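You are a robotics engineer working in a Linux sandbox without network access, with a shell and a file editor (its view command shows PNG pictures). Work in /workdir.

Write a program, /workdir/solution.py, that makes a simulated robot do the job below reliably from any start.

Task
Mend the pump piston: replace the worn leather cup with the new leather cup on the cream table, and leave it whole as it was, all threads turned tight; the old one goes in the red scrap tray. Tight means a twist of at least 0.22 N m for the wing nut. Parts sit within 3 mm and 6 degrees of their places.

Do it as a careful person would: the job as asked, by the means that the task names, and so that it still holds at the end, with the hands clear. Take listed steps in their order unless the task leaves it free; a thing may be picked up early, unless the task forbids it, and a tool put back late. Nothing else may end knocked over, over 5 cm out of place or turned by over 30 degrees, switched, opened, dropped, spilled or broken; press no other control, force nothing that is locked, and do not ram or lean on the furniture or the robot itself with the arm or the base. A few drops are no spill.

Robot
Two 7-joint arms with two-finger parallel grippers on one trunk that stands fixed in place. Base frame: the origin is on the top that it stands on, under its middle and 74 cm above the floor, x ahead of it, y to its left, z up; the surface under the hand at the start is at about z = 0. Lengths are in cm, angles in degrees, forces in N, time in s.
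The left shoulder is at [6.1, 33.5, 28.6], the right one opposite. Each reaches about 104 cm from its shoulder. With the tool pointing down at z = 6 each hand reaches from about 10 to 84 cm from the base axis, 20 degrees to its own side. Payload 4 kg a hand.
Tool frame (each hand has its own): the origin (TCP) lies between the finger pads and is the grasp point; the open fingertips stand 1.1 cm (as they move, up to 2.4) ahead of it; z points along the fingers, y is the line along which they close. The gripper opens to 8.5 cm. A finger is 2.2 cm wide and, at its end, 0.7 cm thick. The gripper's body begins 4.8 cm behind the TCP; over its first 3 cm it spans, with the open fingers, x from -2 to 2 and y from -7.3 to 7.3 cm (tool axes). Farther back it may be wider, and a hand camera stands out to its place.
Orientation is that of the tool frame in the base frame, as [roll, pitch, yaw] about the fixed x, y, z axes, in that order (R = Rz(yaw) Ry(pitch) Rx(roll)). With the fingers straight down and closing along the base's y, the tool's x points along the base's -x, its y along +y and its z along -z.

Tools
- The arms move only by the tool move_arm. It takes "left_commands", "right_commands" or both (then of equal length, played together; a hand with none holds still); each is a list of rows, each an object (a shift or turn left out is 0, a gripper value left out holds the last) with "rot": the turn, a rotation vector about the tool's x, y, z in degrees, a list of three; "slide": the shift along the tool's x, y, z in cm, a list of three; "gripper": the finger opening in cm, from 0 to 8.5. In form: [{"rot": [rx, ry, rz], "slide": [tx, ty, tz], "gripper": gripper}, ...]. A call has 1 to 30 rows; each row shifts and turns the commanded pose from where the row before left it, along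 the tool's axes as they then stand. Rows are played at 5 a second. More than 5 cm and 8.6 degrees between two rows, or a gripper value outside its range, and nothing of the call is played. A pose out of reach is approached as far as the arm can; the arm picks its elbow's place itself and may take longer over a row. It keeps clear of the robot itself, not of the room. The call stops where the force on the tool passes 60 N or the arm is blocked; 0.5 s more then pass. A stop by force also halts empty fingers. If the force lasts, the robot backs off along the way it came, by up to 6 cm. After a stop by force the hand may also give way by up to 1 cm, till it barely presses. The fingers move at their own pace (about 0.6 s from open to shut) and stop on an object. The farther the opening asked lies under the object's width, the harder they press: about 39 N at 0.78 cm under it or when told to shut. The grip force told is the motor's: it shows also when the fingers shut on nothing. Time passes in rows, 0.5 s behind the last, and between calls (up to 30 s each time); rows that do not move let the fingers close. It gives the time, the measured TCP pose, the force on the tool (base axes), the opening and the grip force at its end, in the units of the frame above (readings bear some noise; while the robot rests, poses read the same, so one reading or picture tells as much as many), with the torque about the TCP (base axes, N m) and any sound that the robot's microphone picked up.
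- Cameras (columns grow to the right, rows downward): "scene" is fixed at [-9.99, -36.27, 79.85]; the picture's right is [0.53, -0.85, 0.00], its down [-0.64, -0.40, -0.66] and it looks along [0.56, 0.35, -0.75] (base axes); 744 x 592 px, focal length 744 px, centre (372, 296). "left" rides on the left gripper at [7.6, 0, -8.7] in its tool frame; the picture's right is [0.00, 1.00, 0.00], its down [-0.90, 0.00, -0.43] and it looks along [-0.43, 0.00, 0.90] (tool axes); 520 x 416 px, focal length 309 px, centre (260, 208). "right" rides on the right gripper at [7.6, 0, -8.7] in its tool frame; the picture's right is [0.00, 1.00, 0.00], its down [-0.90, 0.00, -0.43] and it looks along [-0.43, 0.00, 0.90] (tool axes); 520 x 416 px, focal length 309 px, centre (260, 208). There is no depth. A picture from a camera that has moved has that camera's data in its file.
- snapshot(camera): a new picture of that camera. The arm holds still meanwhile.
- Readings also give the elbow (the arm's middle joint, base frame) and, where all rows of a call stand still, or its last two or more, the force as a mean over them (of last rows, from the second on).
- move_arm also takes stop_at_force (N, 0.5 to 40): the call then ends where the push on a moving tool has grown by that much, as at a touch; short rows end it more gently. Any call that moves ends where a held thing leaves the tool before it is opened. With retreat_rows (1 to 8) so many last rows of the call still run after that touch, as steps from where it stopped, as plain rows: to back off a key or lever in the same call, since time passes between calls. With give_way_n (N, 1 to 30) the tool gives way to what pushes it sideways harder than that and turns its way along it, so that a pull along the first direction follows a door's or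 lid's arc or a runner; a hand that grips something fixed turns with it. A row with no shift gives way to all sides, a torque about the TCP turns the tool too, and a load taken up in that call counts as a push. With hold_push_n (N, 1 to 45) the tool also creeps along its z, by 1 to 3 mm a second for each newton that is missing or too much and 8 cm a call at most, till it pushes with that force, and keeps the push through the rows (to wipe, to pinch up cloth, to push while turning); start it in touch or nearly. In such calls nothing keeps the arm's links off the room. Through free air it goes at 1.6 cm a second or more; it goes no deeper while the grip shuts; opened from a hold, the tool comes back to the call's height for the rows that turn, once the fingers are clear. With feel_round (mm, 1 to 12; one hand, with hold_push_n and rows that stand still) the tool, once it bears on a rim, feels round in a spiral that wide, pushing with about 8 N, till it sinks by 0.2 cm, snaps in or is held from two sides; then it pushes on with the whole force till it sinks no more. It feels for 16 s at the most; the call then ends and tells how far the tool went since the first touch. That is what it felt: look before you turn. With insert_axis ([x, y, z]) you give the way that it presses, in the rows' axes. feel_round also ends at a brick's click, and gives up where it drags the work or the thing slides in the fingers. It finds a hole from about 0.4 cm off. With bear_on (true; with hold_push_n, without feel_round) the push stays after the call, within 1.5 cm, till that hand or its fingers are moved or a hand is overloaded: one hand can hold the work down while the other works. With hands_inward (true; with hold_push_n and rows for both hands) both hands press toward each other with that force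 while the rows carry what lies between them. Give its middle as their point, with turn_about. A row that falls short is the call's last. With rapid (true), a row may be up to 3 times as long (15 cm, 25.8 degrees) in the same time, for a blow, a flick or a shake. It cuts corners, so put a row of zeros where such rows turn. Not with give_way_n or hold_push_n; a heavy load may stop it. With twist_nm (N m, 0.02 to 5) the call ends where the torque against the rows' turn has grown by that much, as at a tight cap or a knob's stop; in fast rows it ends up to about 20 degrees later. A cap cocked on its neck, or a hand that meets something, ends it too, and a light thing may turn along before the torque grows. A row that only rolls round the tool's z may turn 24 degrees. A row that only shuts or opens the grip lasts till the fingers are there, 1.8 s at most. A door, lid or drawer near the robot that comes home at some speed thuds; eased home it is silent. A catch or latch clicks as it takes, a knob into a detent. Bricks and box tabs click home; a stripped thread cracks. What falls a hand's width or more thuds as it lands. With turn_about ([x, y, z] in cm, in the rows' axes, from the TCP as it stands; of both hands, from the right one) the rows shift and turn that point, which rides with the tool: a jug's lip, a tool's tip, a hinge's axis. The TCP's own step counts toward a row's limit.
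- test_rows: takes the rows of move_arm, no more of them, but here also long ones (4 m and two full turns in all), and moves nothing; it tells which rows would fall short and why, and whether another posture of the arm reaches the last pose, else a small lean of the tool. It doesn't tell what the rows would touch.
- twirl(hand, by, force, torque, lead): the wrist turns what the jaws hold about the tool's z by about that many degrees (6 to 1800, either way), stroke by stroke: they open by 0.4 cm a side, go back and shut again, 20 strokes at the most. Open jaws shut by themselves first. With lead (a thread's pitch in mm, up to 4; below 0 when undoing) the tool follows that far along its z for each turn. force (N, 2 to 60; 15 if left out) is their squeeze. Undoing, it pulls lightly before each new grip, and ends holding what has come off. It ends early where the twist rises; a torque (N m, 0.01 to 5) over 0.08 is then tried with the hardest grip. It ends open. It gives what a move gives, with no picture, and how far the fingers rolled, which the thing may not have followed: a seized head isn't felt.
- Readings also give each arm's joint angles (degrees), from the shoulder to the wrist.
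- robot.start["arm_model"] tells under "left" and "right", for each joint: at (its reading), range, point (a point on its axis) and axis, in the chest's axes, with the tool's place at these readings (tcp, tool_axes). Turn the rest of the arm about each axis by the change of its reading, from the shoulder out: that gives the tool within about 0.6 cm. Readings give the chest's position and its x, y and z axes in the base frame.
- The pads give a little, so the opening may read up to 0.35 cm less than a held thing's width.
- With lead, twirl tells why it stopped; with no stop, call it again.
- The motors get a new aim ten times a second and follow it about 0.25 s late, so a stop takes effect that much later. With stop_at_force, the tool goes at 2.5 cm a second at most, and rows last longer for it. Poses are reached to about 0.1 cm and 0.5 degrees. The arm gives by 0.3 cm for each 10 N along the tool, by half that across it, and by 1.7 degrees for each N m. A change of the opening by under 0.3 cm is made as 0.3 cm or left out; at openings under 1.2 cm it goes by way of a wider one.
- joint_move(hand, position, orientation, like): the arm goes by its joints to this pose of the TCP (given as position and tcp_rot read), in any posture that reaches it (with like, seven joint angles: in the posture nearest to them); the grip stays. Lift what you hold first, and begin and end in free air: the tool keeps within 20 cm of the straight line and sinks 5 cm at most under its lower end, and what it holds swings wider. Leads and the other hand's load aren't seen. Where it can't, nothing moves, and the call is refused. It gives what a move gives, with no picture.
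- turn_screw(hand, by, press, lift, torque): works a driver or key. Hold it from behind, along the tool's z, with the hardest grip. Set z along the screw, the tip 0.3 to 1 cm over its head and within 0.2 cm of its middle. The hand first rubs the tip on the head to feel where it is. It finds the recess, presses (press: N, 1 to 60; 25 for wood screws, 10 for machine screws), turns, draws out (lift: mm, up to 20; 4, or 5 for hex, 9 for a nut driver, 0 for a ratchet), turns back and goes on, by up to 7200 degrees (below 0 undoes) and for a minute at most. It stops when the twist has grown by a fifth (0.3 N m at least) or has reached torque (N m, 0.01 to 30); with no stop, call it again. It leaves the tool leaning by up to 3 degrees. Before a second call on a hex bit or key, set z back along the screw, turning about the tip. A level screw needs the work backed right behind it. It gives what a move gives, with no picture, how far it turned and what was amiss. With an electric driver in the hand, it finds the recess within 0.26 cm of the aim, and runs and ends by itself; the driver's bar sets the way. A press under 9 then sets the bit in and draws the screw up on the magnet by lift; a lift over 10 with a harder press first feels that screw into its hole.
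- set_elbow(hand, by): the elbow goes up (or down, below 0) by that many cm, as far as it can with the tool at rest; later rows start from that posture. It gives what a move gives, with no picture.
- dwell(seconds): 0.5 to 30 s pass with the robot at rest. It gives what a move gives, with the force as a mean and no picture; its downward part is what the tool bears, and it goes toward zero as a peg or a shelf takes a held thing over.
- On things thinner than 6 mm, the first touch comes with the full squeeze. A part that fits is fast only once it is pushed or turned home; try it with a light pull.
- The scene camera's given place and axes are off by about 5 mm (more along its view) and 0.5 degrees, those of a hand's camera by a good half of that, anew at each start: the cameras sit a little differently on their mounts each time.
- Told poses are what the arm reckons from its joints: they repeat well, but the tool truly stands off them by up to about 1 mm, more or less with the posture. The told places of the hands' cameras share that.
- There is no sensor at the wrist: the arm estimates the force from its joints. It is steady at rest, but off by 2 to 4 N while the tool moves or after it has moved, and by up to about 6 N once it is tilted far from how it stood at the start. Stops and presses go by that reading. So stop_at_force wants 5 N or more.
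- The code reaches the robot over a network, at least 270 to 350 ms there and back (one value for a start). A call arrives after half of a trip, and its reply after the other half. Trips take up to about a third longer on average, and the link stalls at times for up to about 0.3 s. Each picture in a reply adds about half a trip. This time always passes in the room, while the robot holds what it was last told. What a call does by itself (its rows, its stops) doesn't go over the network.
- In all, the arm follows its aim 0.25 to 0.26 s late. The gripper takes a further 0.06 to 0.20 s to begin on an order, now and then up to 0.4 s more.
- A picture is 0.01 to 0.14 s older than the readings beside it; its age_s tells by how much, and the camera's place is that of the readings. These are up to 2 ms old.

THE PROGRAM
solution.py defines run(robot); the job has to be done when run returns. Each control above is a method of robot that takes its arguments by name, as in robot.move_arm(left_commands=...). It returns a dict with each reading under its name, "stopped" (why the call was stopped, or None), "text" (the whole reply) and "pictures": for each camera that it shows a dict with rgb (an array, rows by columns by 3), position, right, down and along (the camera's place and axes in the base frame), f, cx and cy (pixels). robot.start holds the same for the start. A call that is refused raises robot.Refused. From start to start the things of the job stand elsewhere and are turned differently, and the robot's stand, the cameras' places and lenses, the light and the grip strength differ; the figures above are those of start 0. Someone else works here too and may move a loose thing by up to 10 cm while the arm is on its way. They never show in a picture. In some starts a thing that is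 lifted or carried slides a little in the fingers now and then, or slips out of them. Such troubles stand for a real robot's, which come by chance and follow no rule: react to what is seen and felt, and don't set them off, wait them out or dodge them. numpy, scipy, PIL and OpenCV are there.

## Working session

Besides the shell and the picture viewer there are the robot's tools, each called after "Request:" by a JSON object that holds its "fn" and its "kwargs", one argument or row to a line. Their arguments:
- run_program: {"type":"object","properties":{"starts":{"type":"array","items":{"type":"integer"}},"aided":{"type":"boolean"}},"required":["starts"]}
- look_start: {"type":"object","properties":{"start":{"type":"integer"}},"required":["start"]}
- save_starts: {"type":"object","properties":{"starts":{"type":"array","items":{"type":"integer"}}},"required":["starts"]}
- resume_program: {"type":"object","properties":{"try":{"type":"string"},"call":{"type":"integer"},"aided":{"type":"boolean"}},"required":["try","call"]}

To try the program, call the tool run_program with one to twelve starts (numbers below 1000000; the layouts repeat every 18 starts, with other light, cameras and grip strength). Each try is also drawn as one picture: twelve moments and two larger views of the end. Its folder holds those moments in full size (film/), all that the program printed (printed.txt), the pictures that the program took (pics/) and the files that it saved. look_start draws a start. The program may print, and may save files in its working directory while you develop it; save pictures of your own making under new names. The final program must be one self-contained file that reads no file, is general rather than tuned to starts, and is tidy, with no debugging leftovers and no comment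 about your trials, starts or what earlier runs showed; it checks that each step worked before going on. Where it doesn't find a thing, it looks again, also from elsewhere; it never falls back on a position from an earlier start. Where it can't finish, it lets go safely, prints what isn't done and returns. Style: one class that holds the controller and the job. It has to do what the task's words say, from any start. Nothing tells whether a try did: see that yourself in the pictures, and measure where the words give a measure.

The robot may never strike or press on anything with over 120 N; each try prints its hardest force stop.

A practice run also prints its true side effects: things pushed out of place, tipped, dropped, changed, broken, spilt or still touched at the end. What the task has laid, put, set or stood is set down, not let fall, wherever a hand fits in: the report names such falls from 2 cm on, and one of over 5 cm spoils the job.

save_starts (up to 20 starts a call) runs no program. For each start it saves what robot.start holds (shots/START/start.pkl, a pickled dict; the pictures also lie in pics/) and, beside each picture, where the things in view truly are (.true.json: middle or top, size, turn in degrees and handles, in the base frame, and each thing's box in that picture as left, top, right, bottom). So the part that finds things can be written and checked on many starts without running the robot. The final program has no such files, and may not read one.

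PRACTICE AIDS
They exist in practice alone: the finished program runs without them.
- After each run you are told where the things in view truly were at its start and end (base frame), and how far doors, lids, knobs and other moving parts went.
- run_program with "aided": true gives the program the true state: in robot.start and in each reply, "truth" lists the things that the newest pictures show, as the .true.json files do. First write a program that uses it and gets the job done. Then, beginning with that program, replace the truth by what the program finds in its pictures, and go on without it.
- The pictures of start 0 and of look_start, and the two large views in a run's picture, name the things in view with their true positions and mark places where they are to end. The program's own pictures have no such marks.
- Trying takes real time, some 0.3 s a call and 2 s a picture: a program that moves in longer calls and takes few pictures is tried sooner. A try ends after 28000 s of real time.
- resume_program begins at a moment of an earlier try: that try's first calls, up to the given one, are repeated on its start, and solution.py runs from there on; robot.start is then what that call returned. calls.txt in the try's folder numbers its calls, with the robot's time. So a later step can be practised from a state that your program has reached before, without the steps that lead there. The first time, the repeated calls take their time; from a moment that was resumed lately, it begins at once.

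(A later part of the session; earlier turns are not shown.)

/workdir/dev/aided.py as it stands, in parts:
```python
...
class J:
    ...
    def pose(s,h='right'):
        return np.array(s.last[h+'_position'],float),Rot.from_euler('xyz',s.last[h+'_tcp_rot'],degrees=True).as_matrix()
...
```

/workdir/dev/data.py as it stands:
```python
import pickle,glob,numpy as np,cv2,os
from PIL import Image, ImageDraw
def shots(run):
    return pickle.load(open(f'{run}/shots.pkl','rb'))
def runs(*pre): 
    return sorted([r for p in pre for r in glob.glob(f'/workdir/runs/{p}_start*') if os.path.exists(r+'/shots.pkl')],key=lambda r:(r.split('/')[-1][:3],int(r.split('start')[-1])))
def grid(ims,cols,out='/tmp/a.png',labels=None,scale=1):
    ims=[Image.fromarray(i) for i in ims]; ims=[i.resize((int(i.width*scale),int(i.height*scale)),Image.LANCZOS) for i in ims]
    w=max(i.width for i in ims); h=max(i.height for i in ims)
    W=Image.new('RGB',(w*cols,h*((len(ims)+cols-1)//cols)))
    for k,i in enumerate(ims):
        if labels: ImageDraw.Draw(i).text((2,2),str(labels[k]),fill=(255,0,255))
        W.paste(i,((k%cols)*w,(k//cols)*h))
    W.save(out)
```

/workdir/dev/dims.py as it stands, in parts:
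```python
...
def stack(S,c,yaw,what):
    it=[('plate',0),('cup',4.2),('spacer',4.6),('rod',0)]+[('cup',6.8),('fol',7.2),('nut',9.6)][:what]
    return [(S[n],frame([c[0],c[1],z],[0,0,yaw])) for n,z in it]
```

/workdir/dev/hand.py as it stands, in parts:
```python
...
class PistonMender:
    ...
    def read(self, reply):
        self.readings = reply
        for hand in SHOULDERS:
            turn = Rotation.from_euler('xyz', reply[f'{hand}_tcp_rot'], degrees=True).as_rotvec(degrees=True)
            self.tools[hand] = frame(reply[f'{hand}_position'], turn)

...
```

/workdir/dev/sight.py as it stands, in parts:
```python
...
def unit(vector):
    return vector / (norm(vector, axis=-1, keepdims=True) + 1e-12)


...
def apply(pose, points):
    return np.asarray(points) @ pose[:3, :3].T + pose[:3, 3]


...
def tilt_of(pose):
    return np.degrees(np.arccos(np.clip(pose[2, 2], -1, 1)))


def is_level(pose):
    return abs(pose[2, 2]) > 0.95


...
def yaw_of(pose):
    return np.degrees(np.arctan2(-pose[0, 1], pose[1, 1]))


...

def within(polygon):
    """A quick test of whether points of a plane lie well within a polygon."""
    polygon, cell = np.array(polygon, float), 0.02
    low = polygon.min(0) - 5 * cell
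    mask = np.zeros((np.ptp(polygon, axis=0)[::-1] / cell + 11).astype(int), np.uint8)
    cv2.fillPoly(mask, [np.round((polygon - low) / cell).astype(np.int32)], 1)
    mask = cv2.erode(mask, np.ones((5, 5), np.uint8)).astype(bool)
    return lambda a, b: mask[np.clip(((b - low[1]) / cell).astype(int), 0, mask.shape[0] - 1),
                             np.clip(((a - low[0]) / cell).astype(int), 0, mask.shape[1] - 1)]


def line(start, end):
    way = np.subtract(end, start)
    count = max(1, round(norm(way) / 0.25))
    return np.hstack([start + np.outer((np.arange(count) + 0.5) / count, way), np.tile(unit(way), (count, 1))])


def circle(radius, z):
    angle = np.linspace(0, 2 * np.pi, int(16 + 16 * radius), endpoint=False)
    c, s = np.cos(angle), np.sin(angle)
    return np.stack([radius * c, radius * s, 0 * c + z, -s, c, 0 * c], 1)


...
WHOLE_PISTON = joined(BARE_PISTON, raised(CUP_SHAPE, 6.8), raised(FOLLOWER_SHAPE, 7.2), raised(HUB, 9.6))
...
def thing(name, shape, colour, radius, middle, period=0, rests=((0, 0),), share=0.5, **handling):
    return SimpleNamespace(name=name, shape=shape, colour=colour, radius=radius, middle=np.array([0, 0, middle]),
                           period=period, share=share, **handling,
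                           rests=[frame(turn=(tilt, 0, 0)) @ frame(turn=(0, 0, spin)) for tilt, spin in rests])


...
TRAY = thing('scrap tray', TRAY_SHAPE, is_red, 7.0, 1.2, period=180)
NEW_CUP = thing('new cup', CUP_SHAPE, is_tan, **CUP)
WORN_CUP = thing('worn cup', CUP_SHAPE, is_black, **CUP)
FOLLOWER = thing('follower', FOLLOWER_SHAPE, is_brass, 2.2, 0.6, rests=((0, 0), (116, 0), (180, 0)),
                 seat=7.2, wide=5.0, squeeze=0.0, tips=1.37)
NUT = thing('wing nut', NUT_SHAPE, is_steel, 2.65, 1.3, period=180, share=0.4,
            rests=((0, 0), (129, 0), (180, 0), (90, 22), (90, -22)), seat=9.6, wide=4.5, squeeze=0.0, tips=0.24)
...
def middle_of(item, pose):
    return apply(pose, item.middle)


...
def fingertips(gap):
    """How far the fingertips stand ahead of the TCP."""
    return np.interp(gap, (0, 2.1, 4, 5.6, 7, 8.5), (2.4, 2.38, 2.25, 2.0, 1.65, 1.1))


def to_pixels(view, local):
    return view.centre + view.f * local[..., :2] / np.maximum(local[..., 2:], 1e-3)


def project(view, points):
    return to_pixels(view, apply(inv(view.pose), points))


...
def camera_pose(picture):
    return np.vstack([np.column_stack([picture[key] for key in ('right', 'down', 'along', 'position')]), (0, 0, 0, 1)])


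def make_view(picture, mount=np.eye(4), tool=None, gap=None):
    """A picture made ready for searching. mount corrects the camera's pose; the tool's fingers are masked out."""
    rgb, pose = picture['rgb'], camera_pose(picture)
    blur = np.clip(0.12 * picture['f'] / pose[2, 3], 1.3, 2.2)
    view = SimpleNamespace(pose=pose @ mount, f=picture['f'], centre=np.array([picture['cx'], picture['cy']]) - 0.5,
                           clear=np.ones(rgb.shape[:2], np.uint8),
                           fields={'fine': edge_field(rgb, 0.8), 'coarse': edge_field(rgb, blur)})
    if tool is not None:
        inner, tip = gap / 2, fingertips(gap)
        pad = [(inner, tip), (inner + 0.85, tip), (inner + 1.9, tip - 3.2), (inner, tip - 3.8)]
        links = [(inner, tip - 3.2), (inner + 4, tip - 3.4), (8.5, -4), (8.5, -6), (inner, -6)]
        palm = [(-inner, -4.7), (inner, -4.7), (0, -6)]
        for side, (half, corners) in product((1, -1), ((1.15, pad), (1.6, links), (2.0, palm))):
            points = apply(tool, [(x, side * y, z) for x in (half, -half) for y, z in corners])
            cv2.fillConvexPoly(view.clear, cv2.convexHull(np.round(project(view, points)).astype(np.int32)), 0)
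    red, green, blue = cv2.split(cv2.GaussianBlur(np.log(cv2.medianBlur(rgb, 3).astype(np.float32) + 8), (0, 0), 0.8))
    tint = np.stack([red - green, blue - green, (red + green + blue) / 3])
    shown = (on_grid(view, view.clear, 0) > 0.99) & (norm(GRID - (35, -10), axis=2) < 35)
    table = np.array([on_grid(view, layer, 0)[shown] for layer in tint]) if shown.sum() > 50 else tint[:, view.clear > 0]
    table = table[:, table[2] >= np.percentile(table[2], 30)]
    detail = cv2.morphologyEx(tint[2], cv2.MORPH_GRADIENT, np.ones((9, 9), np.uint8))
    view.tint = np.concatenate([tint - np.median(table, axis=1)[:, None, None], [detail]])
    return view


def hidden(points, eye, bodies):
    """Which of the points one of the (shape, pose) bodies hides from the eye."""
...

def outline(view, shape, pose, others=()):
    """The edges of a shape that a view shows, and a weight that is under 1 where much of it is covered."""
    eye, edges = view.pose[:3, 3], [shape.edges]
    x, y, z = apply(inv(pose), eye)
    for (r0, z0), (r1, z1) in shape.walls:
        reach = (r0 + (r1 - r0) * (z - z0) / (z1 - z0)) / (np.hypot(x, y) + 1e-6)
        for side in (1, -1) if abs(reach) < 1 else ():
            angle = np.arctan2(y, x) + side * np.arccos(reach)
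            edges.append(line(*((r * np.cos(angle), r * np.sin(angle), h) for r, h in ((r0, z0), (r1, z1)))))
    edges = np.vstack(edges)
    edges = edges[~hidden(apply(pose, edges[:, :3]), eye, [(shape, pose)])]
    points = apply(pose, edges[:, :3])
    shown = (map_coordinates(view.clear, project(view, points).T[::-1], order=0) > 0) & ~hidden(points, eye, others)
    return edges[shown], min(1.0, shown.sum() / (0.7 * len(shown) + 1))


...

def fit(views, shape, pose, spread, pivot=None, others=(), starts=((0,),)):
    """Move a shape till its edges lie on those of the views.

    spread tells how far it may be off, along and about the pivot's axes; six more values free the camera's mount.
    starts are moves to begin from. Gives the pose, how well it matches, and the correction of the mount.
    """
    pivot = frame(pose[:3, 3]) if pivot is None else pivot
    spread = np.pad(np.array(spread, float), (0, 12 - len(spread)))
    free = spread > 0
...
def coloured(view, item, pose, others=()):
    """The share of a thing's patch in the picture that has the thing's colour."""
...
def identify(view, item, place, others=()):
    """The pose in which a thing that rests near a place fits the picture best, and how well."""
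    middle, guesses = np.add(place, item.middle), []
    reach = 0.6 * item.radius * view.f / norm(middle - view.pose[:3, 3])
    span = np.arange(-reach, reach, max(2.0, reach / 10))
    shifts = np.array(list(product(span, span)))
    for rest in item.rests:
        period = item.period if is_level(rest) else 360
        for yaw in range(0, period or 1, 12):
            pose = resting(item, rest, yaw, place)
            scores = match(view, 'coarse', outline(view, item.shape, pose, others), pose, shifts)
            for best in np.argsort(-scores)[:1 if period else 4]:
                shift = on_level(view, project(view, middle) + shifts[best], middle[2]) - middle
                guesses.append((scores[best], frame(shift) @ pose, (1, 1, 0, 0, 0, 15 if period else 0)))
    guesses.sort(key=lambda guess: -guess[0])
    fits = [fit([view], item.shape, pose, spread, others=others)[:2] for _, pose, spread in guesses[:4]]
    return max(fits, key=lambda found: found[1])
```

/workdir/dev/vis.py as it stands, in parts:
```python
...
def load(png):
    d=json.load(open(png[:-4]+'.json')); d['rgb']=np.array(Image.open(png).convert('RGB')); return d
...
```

```bash
cd /workdir && cat dev/tv.py && sed -n 20,32p dev/aided.py && sed -n 62,70p dev/aided.py && python - <<'E'
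import pickle,numpy as np
for s in range(18):
    d=pickle.load(open(f'shots/{s}/start.pkl','rb')); print(s,d['left_position'],d['left_tcp_rot'],d['left_joint angles'][6],d['right_position'],d['right_tcp_rot'],d['right_joint angles'][6])
E
python - <<'E'
import pickle,numpy as np,cv2
d=pickle.load(open('/workdir/runs/013_start0/dbg.pkl','rb'))
ims=[s['pic']['rgb'] for s in d['shots'] if s['n'] in(153,271,274,278)]
cv2.imwrite('/tmp/a.png',np.vstack([np.hstack(ims[:2]),np.hstack(ims[2:])])[...,::-1])
E
```

```text
import sys; sys.path.insert(0,'/workdir/dev')
from data import *; from sight import *
import time,json
cal=pickle.load(open('/workdir/dev/cal.pkl','rb'))
def tool_of(rd):
    T=np.eye(4); T[:3,:3]=Rotation.from_euler('xyz',rd['right_tcp_rot'],degrees=True).as_matrix(); T[:3,3]=rd['right_position']; return T
def V(s,r=None):
    x=cal[r[-7:]] if r else np.zeros(6)
    v=make_view(s['pic'],frame(x[:3],x[3:6]),tool_of(s['read']),s['read']['right_finger_gap']) if s['cam']=='right' else make_view(s['pic'])
    v.rgb=s['pic']['rgb']; return v
def draw(view,items,P,h,out=450):
    u,v=project(view,np.array(P,float)); r=h*view.f/((np.array(P)-view.pose[:3,3])@view.pose[:3,2]); k=out/2/r
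    im=cv2.warpAffine(view.rgb,np.array([[k,0,out/2-u*k],[0,k,out/2-v*k]]),(out,out),flags=cv2.INTER_CUBIC)
    for i,(sh,po) in enumerate(items):
        pts=outline(view,sh,po,[x for j,x in enumerate(items) if j!=i])[0][:,:3]
        for q in (project(view,apply(po,pts))-[u,v])*k+out/2: cv2.circle(im,tuple(int(x) for x in np.round(q*4)),3,(0,255,255),-1,cv2.LINE_AA,2)
    return im
NAMES={'wing nut':NUT,'brass follower':FOLLOWER,'worn leather cup':WORN_CUP,'leather cup':NEW_CUP,'red scrap tray':TRAY}
def table(red,blue,light): return (abs(red)<.08)&(abs(blue)<.08)&(light>-.45)
def paint(v):
    im=(v.rgb*.45).astype(np.uint8)
    for t,c in ((is_table,(150,150,120)),(NUT.colour,(80,160,255)),(WORN_CUP.colour,(160,0,200)),(NEW_CUP.colour,(255,128,0)),(FOLLOWER.colour,(255,255,0)),(PISTON.colour,(0,200,0)),(TRAY.colour,(255,0,0))):
        im[t(*v.tint)&(v.clear>0)]=c
    return im
    def note(s,o):
        for t in o.get('truth',[]):
            if 'centre' not in t: continue
            if t['name']==CUP and abs(t['centre'][2]-5.0)<.15 and t['tilt']<3 and (s.rod is None or np.hypot(*(np.array(t['centre'][:2])-s.rod))<.3): continue
            s.T[t['name']]=t
        p,R=s.pose()
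        for n,t in s.T.items():
            c=np.array(t['centre'])
            if n==s.held:
                rel=R.T@(c-p)
                if s.rel is None or np.linalg.norm(rel-s.rel[0])>.2 or abs(t['tilt']-s.rel[1])>2:
                    print(f'  ** held {n} rel',np.round(rel,2),'tilt',t['tilt'],'yaw',t['yaw'],'at',t['centre'],'t',s.last['time']); s.rel=(rel,t['tilt'])
            elif n in s.prev and np.linalg.norm(c-s.prev[n])>.25: print(f'  ** moved {n}',s.prev[n],'->',c,'tilt',t['tilt'],'yaw',t['yaw'],'t',s.last['time'])
        s.shots.append(dict(tag=tag,cam=c,pic=pic,read={k:v for k,v in s.last.items() if k not in('pictures','truth','arm_model')},truth=dict(s.T),held=s.held))
        print(s.n,'snap',tag)
    def park(s):
        p0,R0=s.pose('left'); p=np.array([36,20,70.]); R=down(-25,-35)
        if R[0,2]<0: R=down(-25,35)
        rv=Rot.from_matrix(R0.T@R).as_rotvec(degrees=True); n=14
        rows=[{'rot':(rv/n).tolist(),'slide':((R0@Rot.from_rotvec(rv*i/n,degrees=True).as_matrix()).T@(p-p0)/n).tolist(),'gripper':2} for i in range(n)]
        s.mv(rows,'park',h='left')
    def C(s,n): return np.array(s.T[n]['centre'])
0 [43.72, 14.55, 31.07] [-180.0, 0.1, 180.0] 147.1 [46.27, -28.46, 31.47] [-179.9, 0.0, 179.9] 141.9
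1 [41.22, 20.51, 29.52] [180.0, 0.1, 180.0] 154.9 [36.07, -10.8, 38.62] [180.0, 0.0, 179.9] 139.3
2 [36.43, 9.44, 33.66] [180.0, 0.0, 180.0] 138.2 [39.28, -23.93, 37.13] [179.9, 0.1, 179.9] 140.2
3 [48.83, 23.82, 29.43] [-180.0, -0.1, -179.8] 146.4 [42.02, -18.78, 34.24] [180.0, 0.1, -180.0] 142.5
4 [44.77, 10.54, 31.86] [-180.0, 0.0, -180.0] 142.2 [41.09, -20.73, 38.42] [179.9, 0.1, 179.9] 144.5
5 [33.23, 17.65, 39.69] [179.9, -0.2, 179.9] 150.9 [42.49, -17.58, 30.58] [-180.0, 0.0, -180.0] 141.1
6 [35.93, 11.08, 37.97] [-180.0, 0.0, -180.0] 140.0 [41.2, -20.49, 29.49] [-180.0, 0.1, 180.0] 142.0
7 [34.9, 14.03, 39.19] [180.0, 0.0, 180.0] 144.8 [47.3, -26.77, 32.63] [180.0, 0.0, 179.9] 153.7
8 [35.89, 11.11, 36.2] [-180.0, 0.0, 179.7] 140.0 [42.87, -16.46, 32.07] [179.9, 0.0, 180.0] 142.9
9 [35.08, 13.54, 39.55] [180.0, 0.1, -180.0] 143.7 [45.95, -29.06, 30.83] [-179.9, 0.0, -180.0] 142.7
10 [40.08, 22.54, 37.49] [-180.0, 0.1, 179.9] 133.7 [36.36, -9.54, 34.24] [179.9, 0.0, 179.9] 138.6
11 [45.08, -8.94, 31.64] [-180.0, 0.0, 180.0] 132.6 [40.3, -55.76, 34.54] [180.0, 0.0, 180.0] -138.9
12 [45.96, -0.63, 37.87] [180.0, 0.0, 179.9] 141.0 [42.01, -62.44, 31.96] [180.0, 0.0, -180.0] -131.6
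13 [33.7, 16.68, 38.61] [-180.0, 0.0, 180.0] 149.6 [42.61, -17.28, 33.34] [-180.0, 0.0, -180.0] 143.2
14 [42.2, 18.39, 31.74] [-180.0, 0.1, 179.9] 146.0 [49.21, -23.04, 31.26] [-180.0, 0.0, 180.0] 144.0
15 [42.33, 17.92, 36.09] [180.0, 0.0, 180.0] 151.2 [41.64, -19.52, 38.59] [-180.0, 0.0, -180.0] 143.6
16 [35.23, 13.13, 38.11] [-180.0, 0.0, -180.0] 143.4 [48.06, -25.34, 29.58] [-179.8, 0.2, -179.9] 140.2
17 [45.38, -7.31, 39.23] [180.0, 0.0, -180.0] 135.4 [40.97, -63.13, 31.34] [180.0, 0.0, 180.0] -131.3
```

View /tmp/a.png

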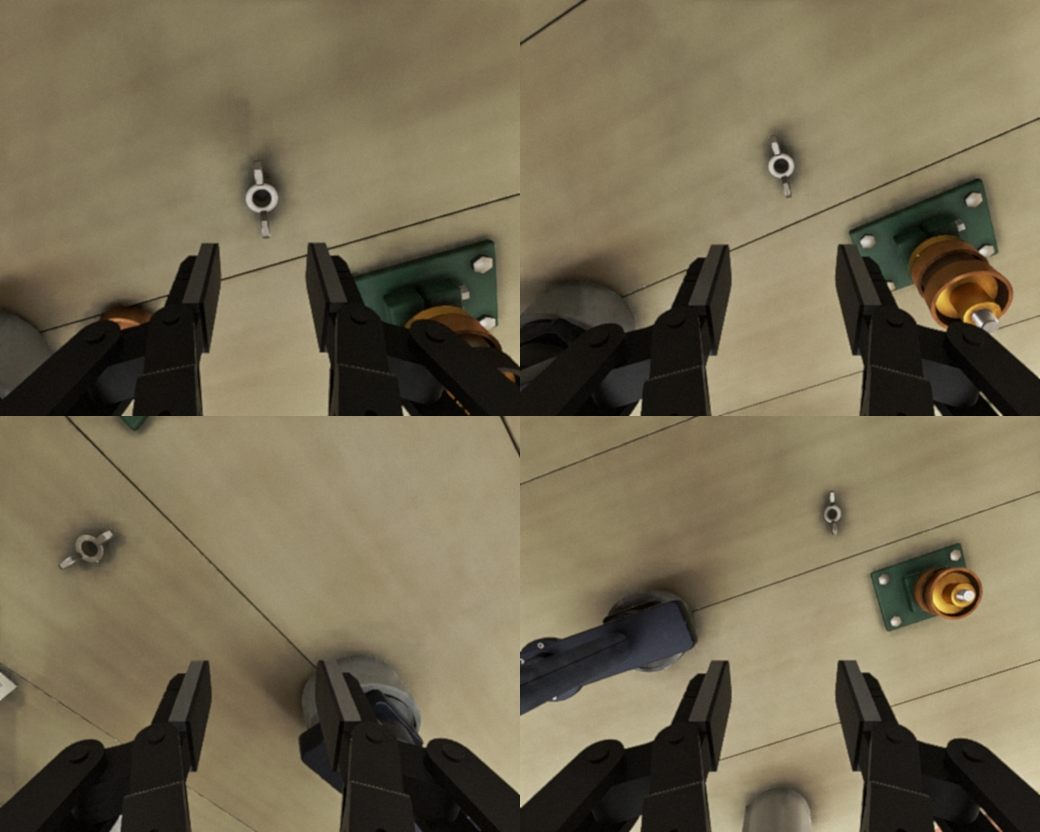

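```bash
cd /workdir && cat > dev/dv.py <<'E'
"""offline helpers for dbg.pkl of the real program"""
import sys,pickle,glob,time,cv2,numpy as np
exec(open('/workdir/dev/sight.py').read()); exec(open('/workdir/dev/hand.py').read())
NAMES={'wing nut':NUT,'brass follower':FOLLOWER,'worn leather cup':WORN_CUP,'leather cup':NEW_CUP,'red scrap tray':TRAY}
def load(r): return pickle.load(open(f'/workdir/runs/{r}/dbg.pkl','rb'))
def shot(d,n): return [s for s in d['shots'] if s['n']==n][0]
def tool(s): return camera_pose(s['pic'])@inv(s['camera'])
def V(s,mount=None):
    v=make_view(s['pic'],s['mount'] if mount is None else mount,tool(s),s['gap']) if s['cam']=='right' else make_view(s['pic'])
    v.rgb=s['pic']['rgb']; return v
def draw(view,items,P,h,out=400,mask=True):
    u,v=project(view,np.array(P,float)); r=h*view.f/((np.array(P)-view.pose[:3,3])@view.pose[:3,2]); k=out/2/r
    rgb=view.rgb.copy()
    if mask: rgb[view.clear==0]=rgb[view.clear==0]*.6+np.array([0,0,90])
    im=cv2.warpAffine(rgb,np.array([[k,0,out/2-u*k],[0,k,out/2-v*k]]),(out,out),flags=cv2.INTER_CUBIC)
    for i,(sh,po) in enumerate(items):
        pts=outline(view,sh,po,[x for j,x in enumerate(items) if j!=i])[0][:,:3]
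        for q in (project(view,apply(po,pts))-[u,v])*k+out/2: cv2.circle(im,tuple(int(x) for x in np.round(q*4)),3,(0,255,255),-1,cv2.LINE_AA,2)
    return im
def save(ims,cols=4,path='/tmp/a.png'):
    ims=list(ims)+[np.zeros_like(ims[0])]*(-len(ims)%cols)
    cv2.imwrite(path,np.vstack([np.hstack(ims[i:i+cols]) for i in range(0,len(ims),cols)])[...,::-1])
def F(x): return f'<{x[0,3]:.2f},{x[1,3]:.2f},{x[2,3]:.2f} y{yaw_of(x):.0f} t{tilt_of(x):.1f}>'
E
cat > /tmp/t1.py <<'E'
exec(open('/workdir/dev/dv.py').read())
d=load('013_start0'); ims=[]
for n,p in ((271,(18.5,.5,0)),(271,(4,5.5,0)),(271,(26.47,6.2,0)),(274,(26,6,0)),(153,(34.5,-1,0)),(274,(24,22,0))):
    s=shot(d,n); v=V(s); o=[(WHOLE_PISTON,s['places']['piston'])]
    t=time.time(); pose,sc=identify(v,NUT,p,o); print(n,F(pose),sc,coloured(v,NUT,pose,o),outline(v,NUT.shape,pose,o)[1],time.time()-t)
    ims.append(draw(v,[(NUT.shape,pose)],middle_of(NUT,pose),5))
save(ims,3)
E
python /tmp/t1.py
```

```text
271 <16.57,-2.76,1.21 y-42 t90.0> 0.4832950857356582 0.989247311827957 0.5951307484220019 0.734635591506958
271 <2.87,6.15,1.21 y-84 t90.0> 0.3575511726403493 0.8838174273858921 1.0 0.7107977867126465
271 <26.44,6.17,0.00 y63 t0.0> 0.37986386501352004 0.9384615384615385 1.0 1.143883466720581
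274 <24.76,6.46,1.21 y170 t90.0> 0.27128856343909247 0.9461172741679873 1.0 0.9422652721405029
153 <33.34,-1.70,1.50 y-0 t129.0> 0.37110937628459817 0.35279187817258884 1.0 0.9168944358825684
274 <23.58,23.12,1.21 y-6 t90.0> 0.34441152620841736 0.882640586797066 0.9031657355679703 0.751030445098877
```

View /tmp/a.png

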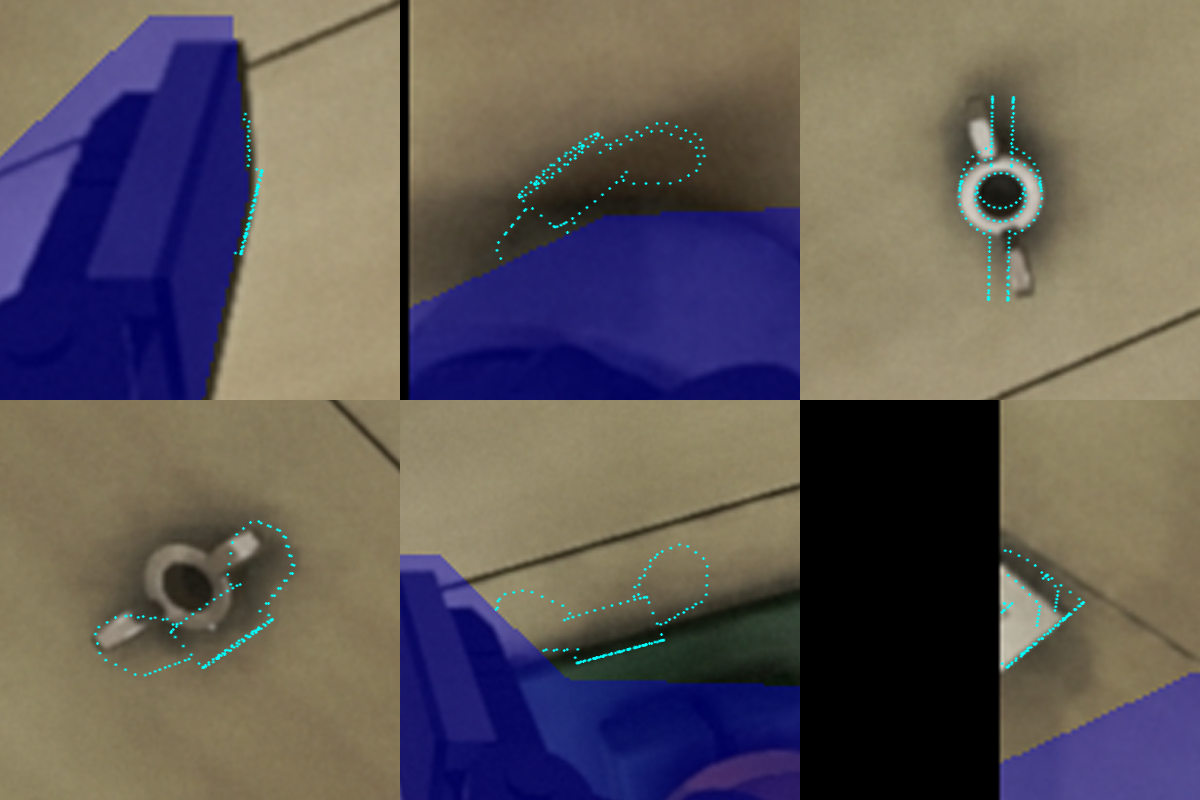

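```bash
cd /workdir && cp dev/sight.py dev/sight_v1.py && cp dev/hand.py dev/hand_v1.py && python - <<'E'
s=open('dev/sight.py').read()
a=s.index('def outline('); b=s.index('def fit(')
s=s[:a]+'''def strokes(view, edges, pose):
    """Where edges lie in a picture, and their directions there in pixels for each cm."""
    local = inv(view.pose) @ pose
    pixels = to_pixels(view, apply(local, edges[:, :3]))
    return pixels, (to_pixels(view, apply(local, edges[:, :3] + 0.02 * edges[:, 3:])) - pixels) / 0.02


def outline(view, shape, pose, others=()):
    """The edges of a shape that a view shows, with weights. They sum to 1, or less where much of it is covered."""
    eye, edges = view.pose[:3, 3], [shape.edges]
    x, y, z = apply(inv(pose), eye)
    for (r0, z0), (r1, z1) in shape.walls:
        reach = (r0 + (r1 - r0) * (z - z0) / (z1 - z0)) / (np.hypot(x, y) + 1e-6)
        for side in (1, -1) if abs(reach) < 1 else ():
            angle = np.arctan2(y, x) + side * np.arccos(reach)
            edges.append(line(*((r * np.cos(angle), r * np.sin(angle), h) for r, h in ((r0, z0), (r1, z1)))))
    edges = np.vstack(edges)
    edges = edges[~hidden(apply(pose, edges[:, :3]), eye, [(shape, pose)])]
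    pixels, directions = strokes(view, edges, pose)
    lengths = norm(directions, axis=1) + 1e-9
    cells = np.unique(pixels // (SPACING * lengths.max()) @ (1, 1e4), return_inverse=True)[1]
    weights = lengths / np.maximum(np.bincount(cells, lengths)[cells] / lengths.max(), 1)
    shown = map_coordinates(view.clear, pixels.T[::-1], order=0) > 0
    shown &= ~hidden(apply(pose, edges[:, :3]), eye, others)
    return edges[shown], weights[shown] / max(weights[shown].sum(), 0.7 * weights.sum())


def match(view, field, seen, pose, shifts=np.zeros((1, 2))):
    """How well an outline lies on a picture's edges, for each shift in pixels: about 0.5 for the right thing."""
    edges, weights = seen
    pixels, directions = strokes(view, edges, pose)
    u, v = unit(directions).T
    normals = np.stack([v * v - u * u, -2 * u * v]) * weights
    where = pixels.T[::-1, None] + shifts.T[::-1, :, None]
    return sum(map_coordinates(layer, where, order=1) @ normal for layer, normal in zip(view.fields[field], normals))


'''+s[b:]
s=s.replace("count = max(1, round(norm(way) / 0.25))","count = max(1, round(norm(way) / SPACING))")
s=s.replace("def within(polygon):","SPACING = 0.25\n\n\ndef within(polygon):")
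s=s.replace("angle = np.linspace(0, 2 * np.pi, int(16 + 16 * radius), endpoint=False)","angle = np.linspace(0, 2 * np.pi, round(2 * np.pi * radius / SPACING), endpoint=False)")
s=s.replace("inner, tip = gap / 2, fingertips(gap)\n        pad = [(inner, tip), (inner + 0.85, tip)","inner, tip = gap / 2 - 0.12, fingertips(gap)\n        pad = [(inner, tip), (inner + 0.95, tip)")
s=s.replace("for yaw in range(0, period or 1, 12):","for yaw in range(0, period or 1, 6 if is_level(rest) else 12):")
open('dev/sight.py','w').write(s)
E
python /tmp/t1.py; cat dev/data.py; python - <<'E'
import pickle,collections
d=pickle.load(open('/workdir/runs/012_start6/shots.pkl','rb')); print([(s['tag'],round(s['read']['right_position'][2])) for s in d])
E
```

```text
271 <16.75,-2.11,1.21 y-42 t90.0> 0.028245055722733982 0.0 [] 0.6415753364562988
271 <3.52,5.70,1.21 y-127 t90.0> 0.2967916786948084 0.9553805774278216 [0.00819481 0.00715484 0.01400674 0.01566043 0.00802179 0.00899878
 0.00692091 0.00792901 0.00858383 0.01142032 0.0077554  0.01529644
 0.01488718 0.01294612 0.01008863 0.00772488 0.00400365 0.0097669
 0.00707826 0.00876485 0.00774947 0.00817022 0.01591969 0.0078979
 0.01387392 0.01200137 0.00784939 0.00377081 0.00354236 0.003935
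 0.01038014 0.00748824 0.00843145 0.00816429 0.01521204 0.01503003
 0.01425704 0.008498   0.00742169 0.00862453 0.00729516 0.00749675
 0.00985426 0.00740204 0.01498695 0.0136443  0.00866983 0.00724986
 0.00816414 0.00775555 0.01387444 0.01398664 0.01410022 0.01421518
 0.00703574 0.01018805 0.00789356 0.00792674 0.00799295 0.00910254
 0.01417983 0.01429651 0.01441464 0.00948284 0.00884143 0.00792659
 0.00799311 0.00802613 0.00681715 0.0152916  0.01521719 0.00797916
 0.00794053 0.0149972  0.00788873 0.00355992 0.00357299 0.0107906
 0.00516245 0.01545709 0.01538101 0.01530549 0.01523053 0.00794509
 0.0079746  0.00803096 0.00362434 0.0079241  0.00799559 0.01262018
 0.00868458 0.01554765 0.01563421 0.00795832 0.00796137 0.01287627
 0.00723511 0.00467152 0.0080703  0.00799113 0.00792856 0.00488031
 0.00643685] 0.6503775119781494
271 <26.44,6.16,0.00 y78 t0.0> 0.43589646667645243 0.9983150800336984 [0.00678454 0.01242542 0.01256437 0.0069598  0.00695512 0.01254513
 0.00686484 0.00682696 0.00699947 0.00691545 0.01247226 0.0051941
 0.0051954  0.0067533  0.012618   0.0067907  0.01290503 0.01299946
 0.00558237 0.00644244 0.0132306  0.01305149 0.00541211 0.00848074
 0.01272281 0.01273439 0.01279591 0.01288403 0.01297226 0.01303709
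 0.01031017 0.00422063 0.00419314 0.01281208 0.01275091 0.0127382
 0.00848351 0.0054126  0.01305935 0.00716162 0.00712422 0.01350694
 0.00655697 0.01341331 0.01322212 0.00713038 0.01277338 0.01274037
 0.0128558  0.00692711 0.00698781 0.01312953 0.01300041 0.01283466
 0.00705008 0.00708796 0.01302784 0.01327959 0.01079968 0.00311524
 0.01130845 0.00467491 0.00649519 0.00648462 0.01176575 0.0049773
 0.00262795 0.00257721 0.00290749 0.00260647 0.00391613 0.01012565
 0.00870977 0.0074303  0.00741973 0.00532388 0.00364215 0.0037158
 0.00335524 0.00799506 0.00393212 0.00164955 0.00161777 0.01022633
 0.0053523  0.0052953  0.0087639  0.01375307 0.0138852  0.00753652
 0.00369854 0.00377393 0.00515102 0.00147203 0.01256079 0.00464055
 0.00465655 0.00701928 0.00471992 0.00415131 0.00410284 0.00912022
 0.00097451 0.00095738 0.00094071 0.01280814 0.00566077 0.0063224
 0.00402912 0.00689564 0.00461782 0.01261765 0.00360474 0.00501703
 0.00110213 0.0010828  0.0020017  0.01278198 0.01270532 0.00671296
 0.01236905 0.01244275 0.00693667 0.00697825 0.00163878 0.00166993
 0.00269102 0.00274317 0.00163789 0.00166903 0.00268963 0.00274178] 1.1523916721343994
274 <26.46,6.27,0.00 y78 t0.0> 0.4400095991807904 0.998576512455516 [0.01378516 0.01370567 0.00773541 0.00689181 0.01213015 0.0131588
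 0.00933474 0.0109455  0.01104341 0.01148042 0.01214618 0.00521043
 0.00547371 0.00789677 0.01350436 0.01285217 0.01214439 0.00673301
 0.00434911 0.00426728 0.01356023 0.0128824  0.01217548 0.00925476
 0.00462224 0.0046606  0.01186785 0.01258395 0.013381   0.00514984
 0.01457681 0.01409469 0.0133931  0.00690668 0.00739807 0.00719051
 0.01171236 0.01214322 0.00710638 0.00748219 0.01401351 0.00747265
 0.01429838 0.01350013 0.01234579 0.00685317 0.01150071 0.0124337
 0.00801878 0.00727869 0.00730989 0.01382941 0.00769677 0.01169463
 0.01168602 0.01257001 0.00711593 0.00740376 0.00170931 0.00168056
 0.00165252 0.00681865 0.01226834 0.01223717 0.01360934 0.01374277
 0.01387816 0.00776993 0.00220445 0.00347512 0.003474   0.01243454
 0.00376774 0.00639668 0.01157574 0.00705005 0.00653359 0.00148253
 0.00079426 0.00078112 0.00753853 0.01217459 0.00661652 0.01347879
 0.00380116 0.0038383  0.00805499 0.00473195 0.0014456  0.00141923
 0.00139358 0.00136862 0.01201529 0.01185704 0.01170189 0.01031684
 0.00669181 0.0118978  0.00322853 0.00328504 0.00334305 0.00427174
 0.00389649 0.00559304 0.00668454 0.00982637 0.00425134 0.00390444
 0.00956901 0.00064885 0.00063711 0.00062569 0.00061457 0.00518499
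 0.00790403 0.00646932 0.0042644  0.01173486 0.00515225 0.00267332
 0.00169484 0.00172452 0.00175498 0.00388849 0.00396707 0.00380174
 0.00388015 0.00525383 0.00262698 0.00267876 0.00533382] 0.9922680854797363
153 <34.51,-0.42,1.50 y-179 t129.0> 0.2705942343195384 0.5182232346241458 [0.00661531 0.01169647 0.0045157  0.01197469 0.01275647 0.01336914
 0.01346776 0.01299463 0.01217745 0.00687976 0.01122335 0.01162858
 0.01237972 0.01304174 0.01328551 0.00696884 0.01239402 0.01198349
 0.00844636 0.00574147 0.00582362 0.00469499 0.01263358 0.00707025
 0.01344874 0.01358414 0.00687361 0.00671053 0.0068387  0.0071694
 0.00531843 0.0050899  0.0050301  0.01124741 0.01157466 0.01202568
 0.01249874 0.01289987 0.0131568  0.01322612 0.00687053 0.00671361
 0.00436352 0.01162538 0.00651389 0.01251757 0.01284559 0.0129862
 0.01290874 0.01262564 0.00673045 0.00641474 0.00490394 0.00465372
 0.00441472 0.00670438 0.00661677 0.00696737 0.01272178 0.012477
 0.01064154 0.01121509 0.00678474 0.00679941 0.01128797 0.00295054
 0.0029974  0.00304538 0.00294261 0.00897652 0.01133427 0.01135902
 0.00678465 0.0067995  0.00278847 0.00173937 0.00228517 0.00232246
 0.00609906 0.00587325 0.00597152 0.00843938 0.0115382  0.00748509
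 0.00513778 0.00514476 0.0118947  0.01198635 0.00676581 0.00681834
 0.01226773 0.00621814 0.00632728 0.00643932 0.00655435 0.00534601
 0.01203005 0.01212376 0.01221857 0.01231449 0.0068537  0.00674544
 0.00503526 0.00633178 0.00644511 0.00656151 0.0042405  0.00424562
 0.00430326 0.00732524 0.01145021 0.00934364 0.0102975  0.01013536
 0.00997702 0.0062589  0.00175064 0.00171351 0.00169853 0.00166325
 0.00201905 0.0015419  0.00150818 0.00147556] 0.9461448192596436
274 <23.59,23.02,1.21 y-5 t90.0> 0.33397232275877503 0.8862559241706162 [0.00989094 0.00923581 0.00520964 0.00194715 0.00445842 0.00674207
 0.01059477 0.01053962 0.00797931 0.01209787 0.00374863 0.00069795
 0.00241669 0.00512508 0.00712394 0.0101698  0.01115008 0.00912076
 0.01171657 0.01466685 0.00556467 0.00168103 0.00243063 0.00642022
 0.01631382 0.01285853 0.00990819 0.01055011 0.01066219 0.00801838
 0.00704946 0.00572387 0.00534943 0.00296673 0.0004916  0.00201542
 0.00433844 0.00640672 0.00621899 0.01382501 0.00785904 0.01014867
 0.03064872 0.00825912 0.00497802 0.00087751 0.00321933 0.00705663
 0.00816523 0.00710767 0.00436368 0.00431469 0.00985177 0.0097424
 0.00963485 0.00505778 0.02582609 0.02558914 0.01484917 0.01088089
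 0.02277722 0.02595301 0.02595313 0.00820345 0.00744865 0.00995639
 0.00984316 0.00973184 0.0096224  0.0095148  0.00940899 0.02620682
 0.02596316 0.02572288 0.02548592 0.02630369 0.00941233 0.02620831
 0.01142141 0.02653929 0.01488413] 0.7177038192749023
import pickle,glob,numpy as np,cv2,os
from PIL import Image, ImageDraw
def shots(run):
    return pickle.load(open(f'{run}/shots.pkl','rb'))
def runs(*pre): 
    return sorted([r for p in pre for r in glob.glob(f'/workdir/runs/{p}_start*') if os.path.exists(r+'/shots.pkl')],key=lambda r:(r.split('/')[-1][:3],int(r.split('start')[-1])))
def grid(ims,cols,out='/tmp/a.png',labels=None,scale=1):
    ims=[Image.fromarray(i) for i in ims]; ims=[i.resize((int(i.width*scale),int(i.height*scale)),Image.LANCZOS) for i in ims]
    w=max(i.width for i in ims); h=max(i.height for i in ims)
    W=Image.new('RGB',(w*cols,h*((len(ims)+cols-1)//cols)))
    for k,i in enumerate(ims):
        if labels: ImageDraw.Draw(i).text((2,2),str(labels[k]),fill=(255,0,255))
        W.paste(i,((k%cols)*w,(k//cols)*h))
    W.save(out)
[('survey', 28), ('scene', 28), ('piston', 18), ('piston', 18), ('piston', 18), ('nut grip', 12), ('nut turned', 12), ('nut grip', 12), ('nut turned', 12), ('nut grip', 13), ('nut turned', 13), ('freed', 13), ('lifted wing nut', 15), ('lost wing nut', 16), ('lost high wing nut', 22), ('lost', 22), ('high wing nut', 17), ('low wing nut', 8), ('odd wing nut', 12), ('odd', 12)]
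```

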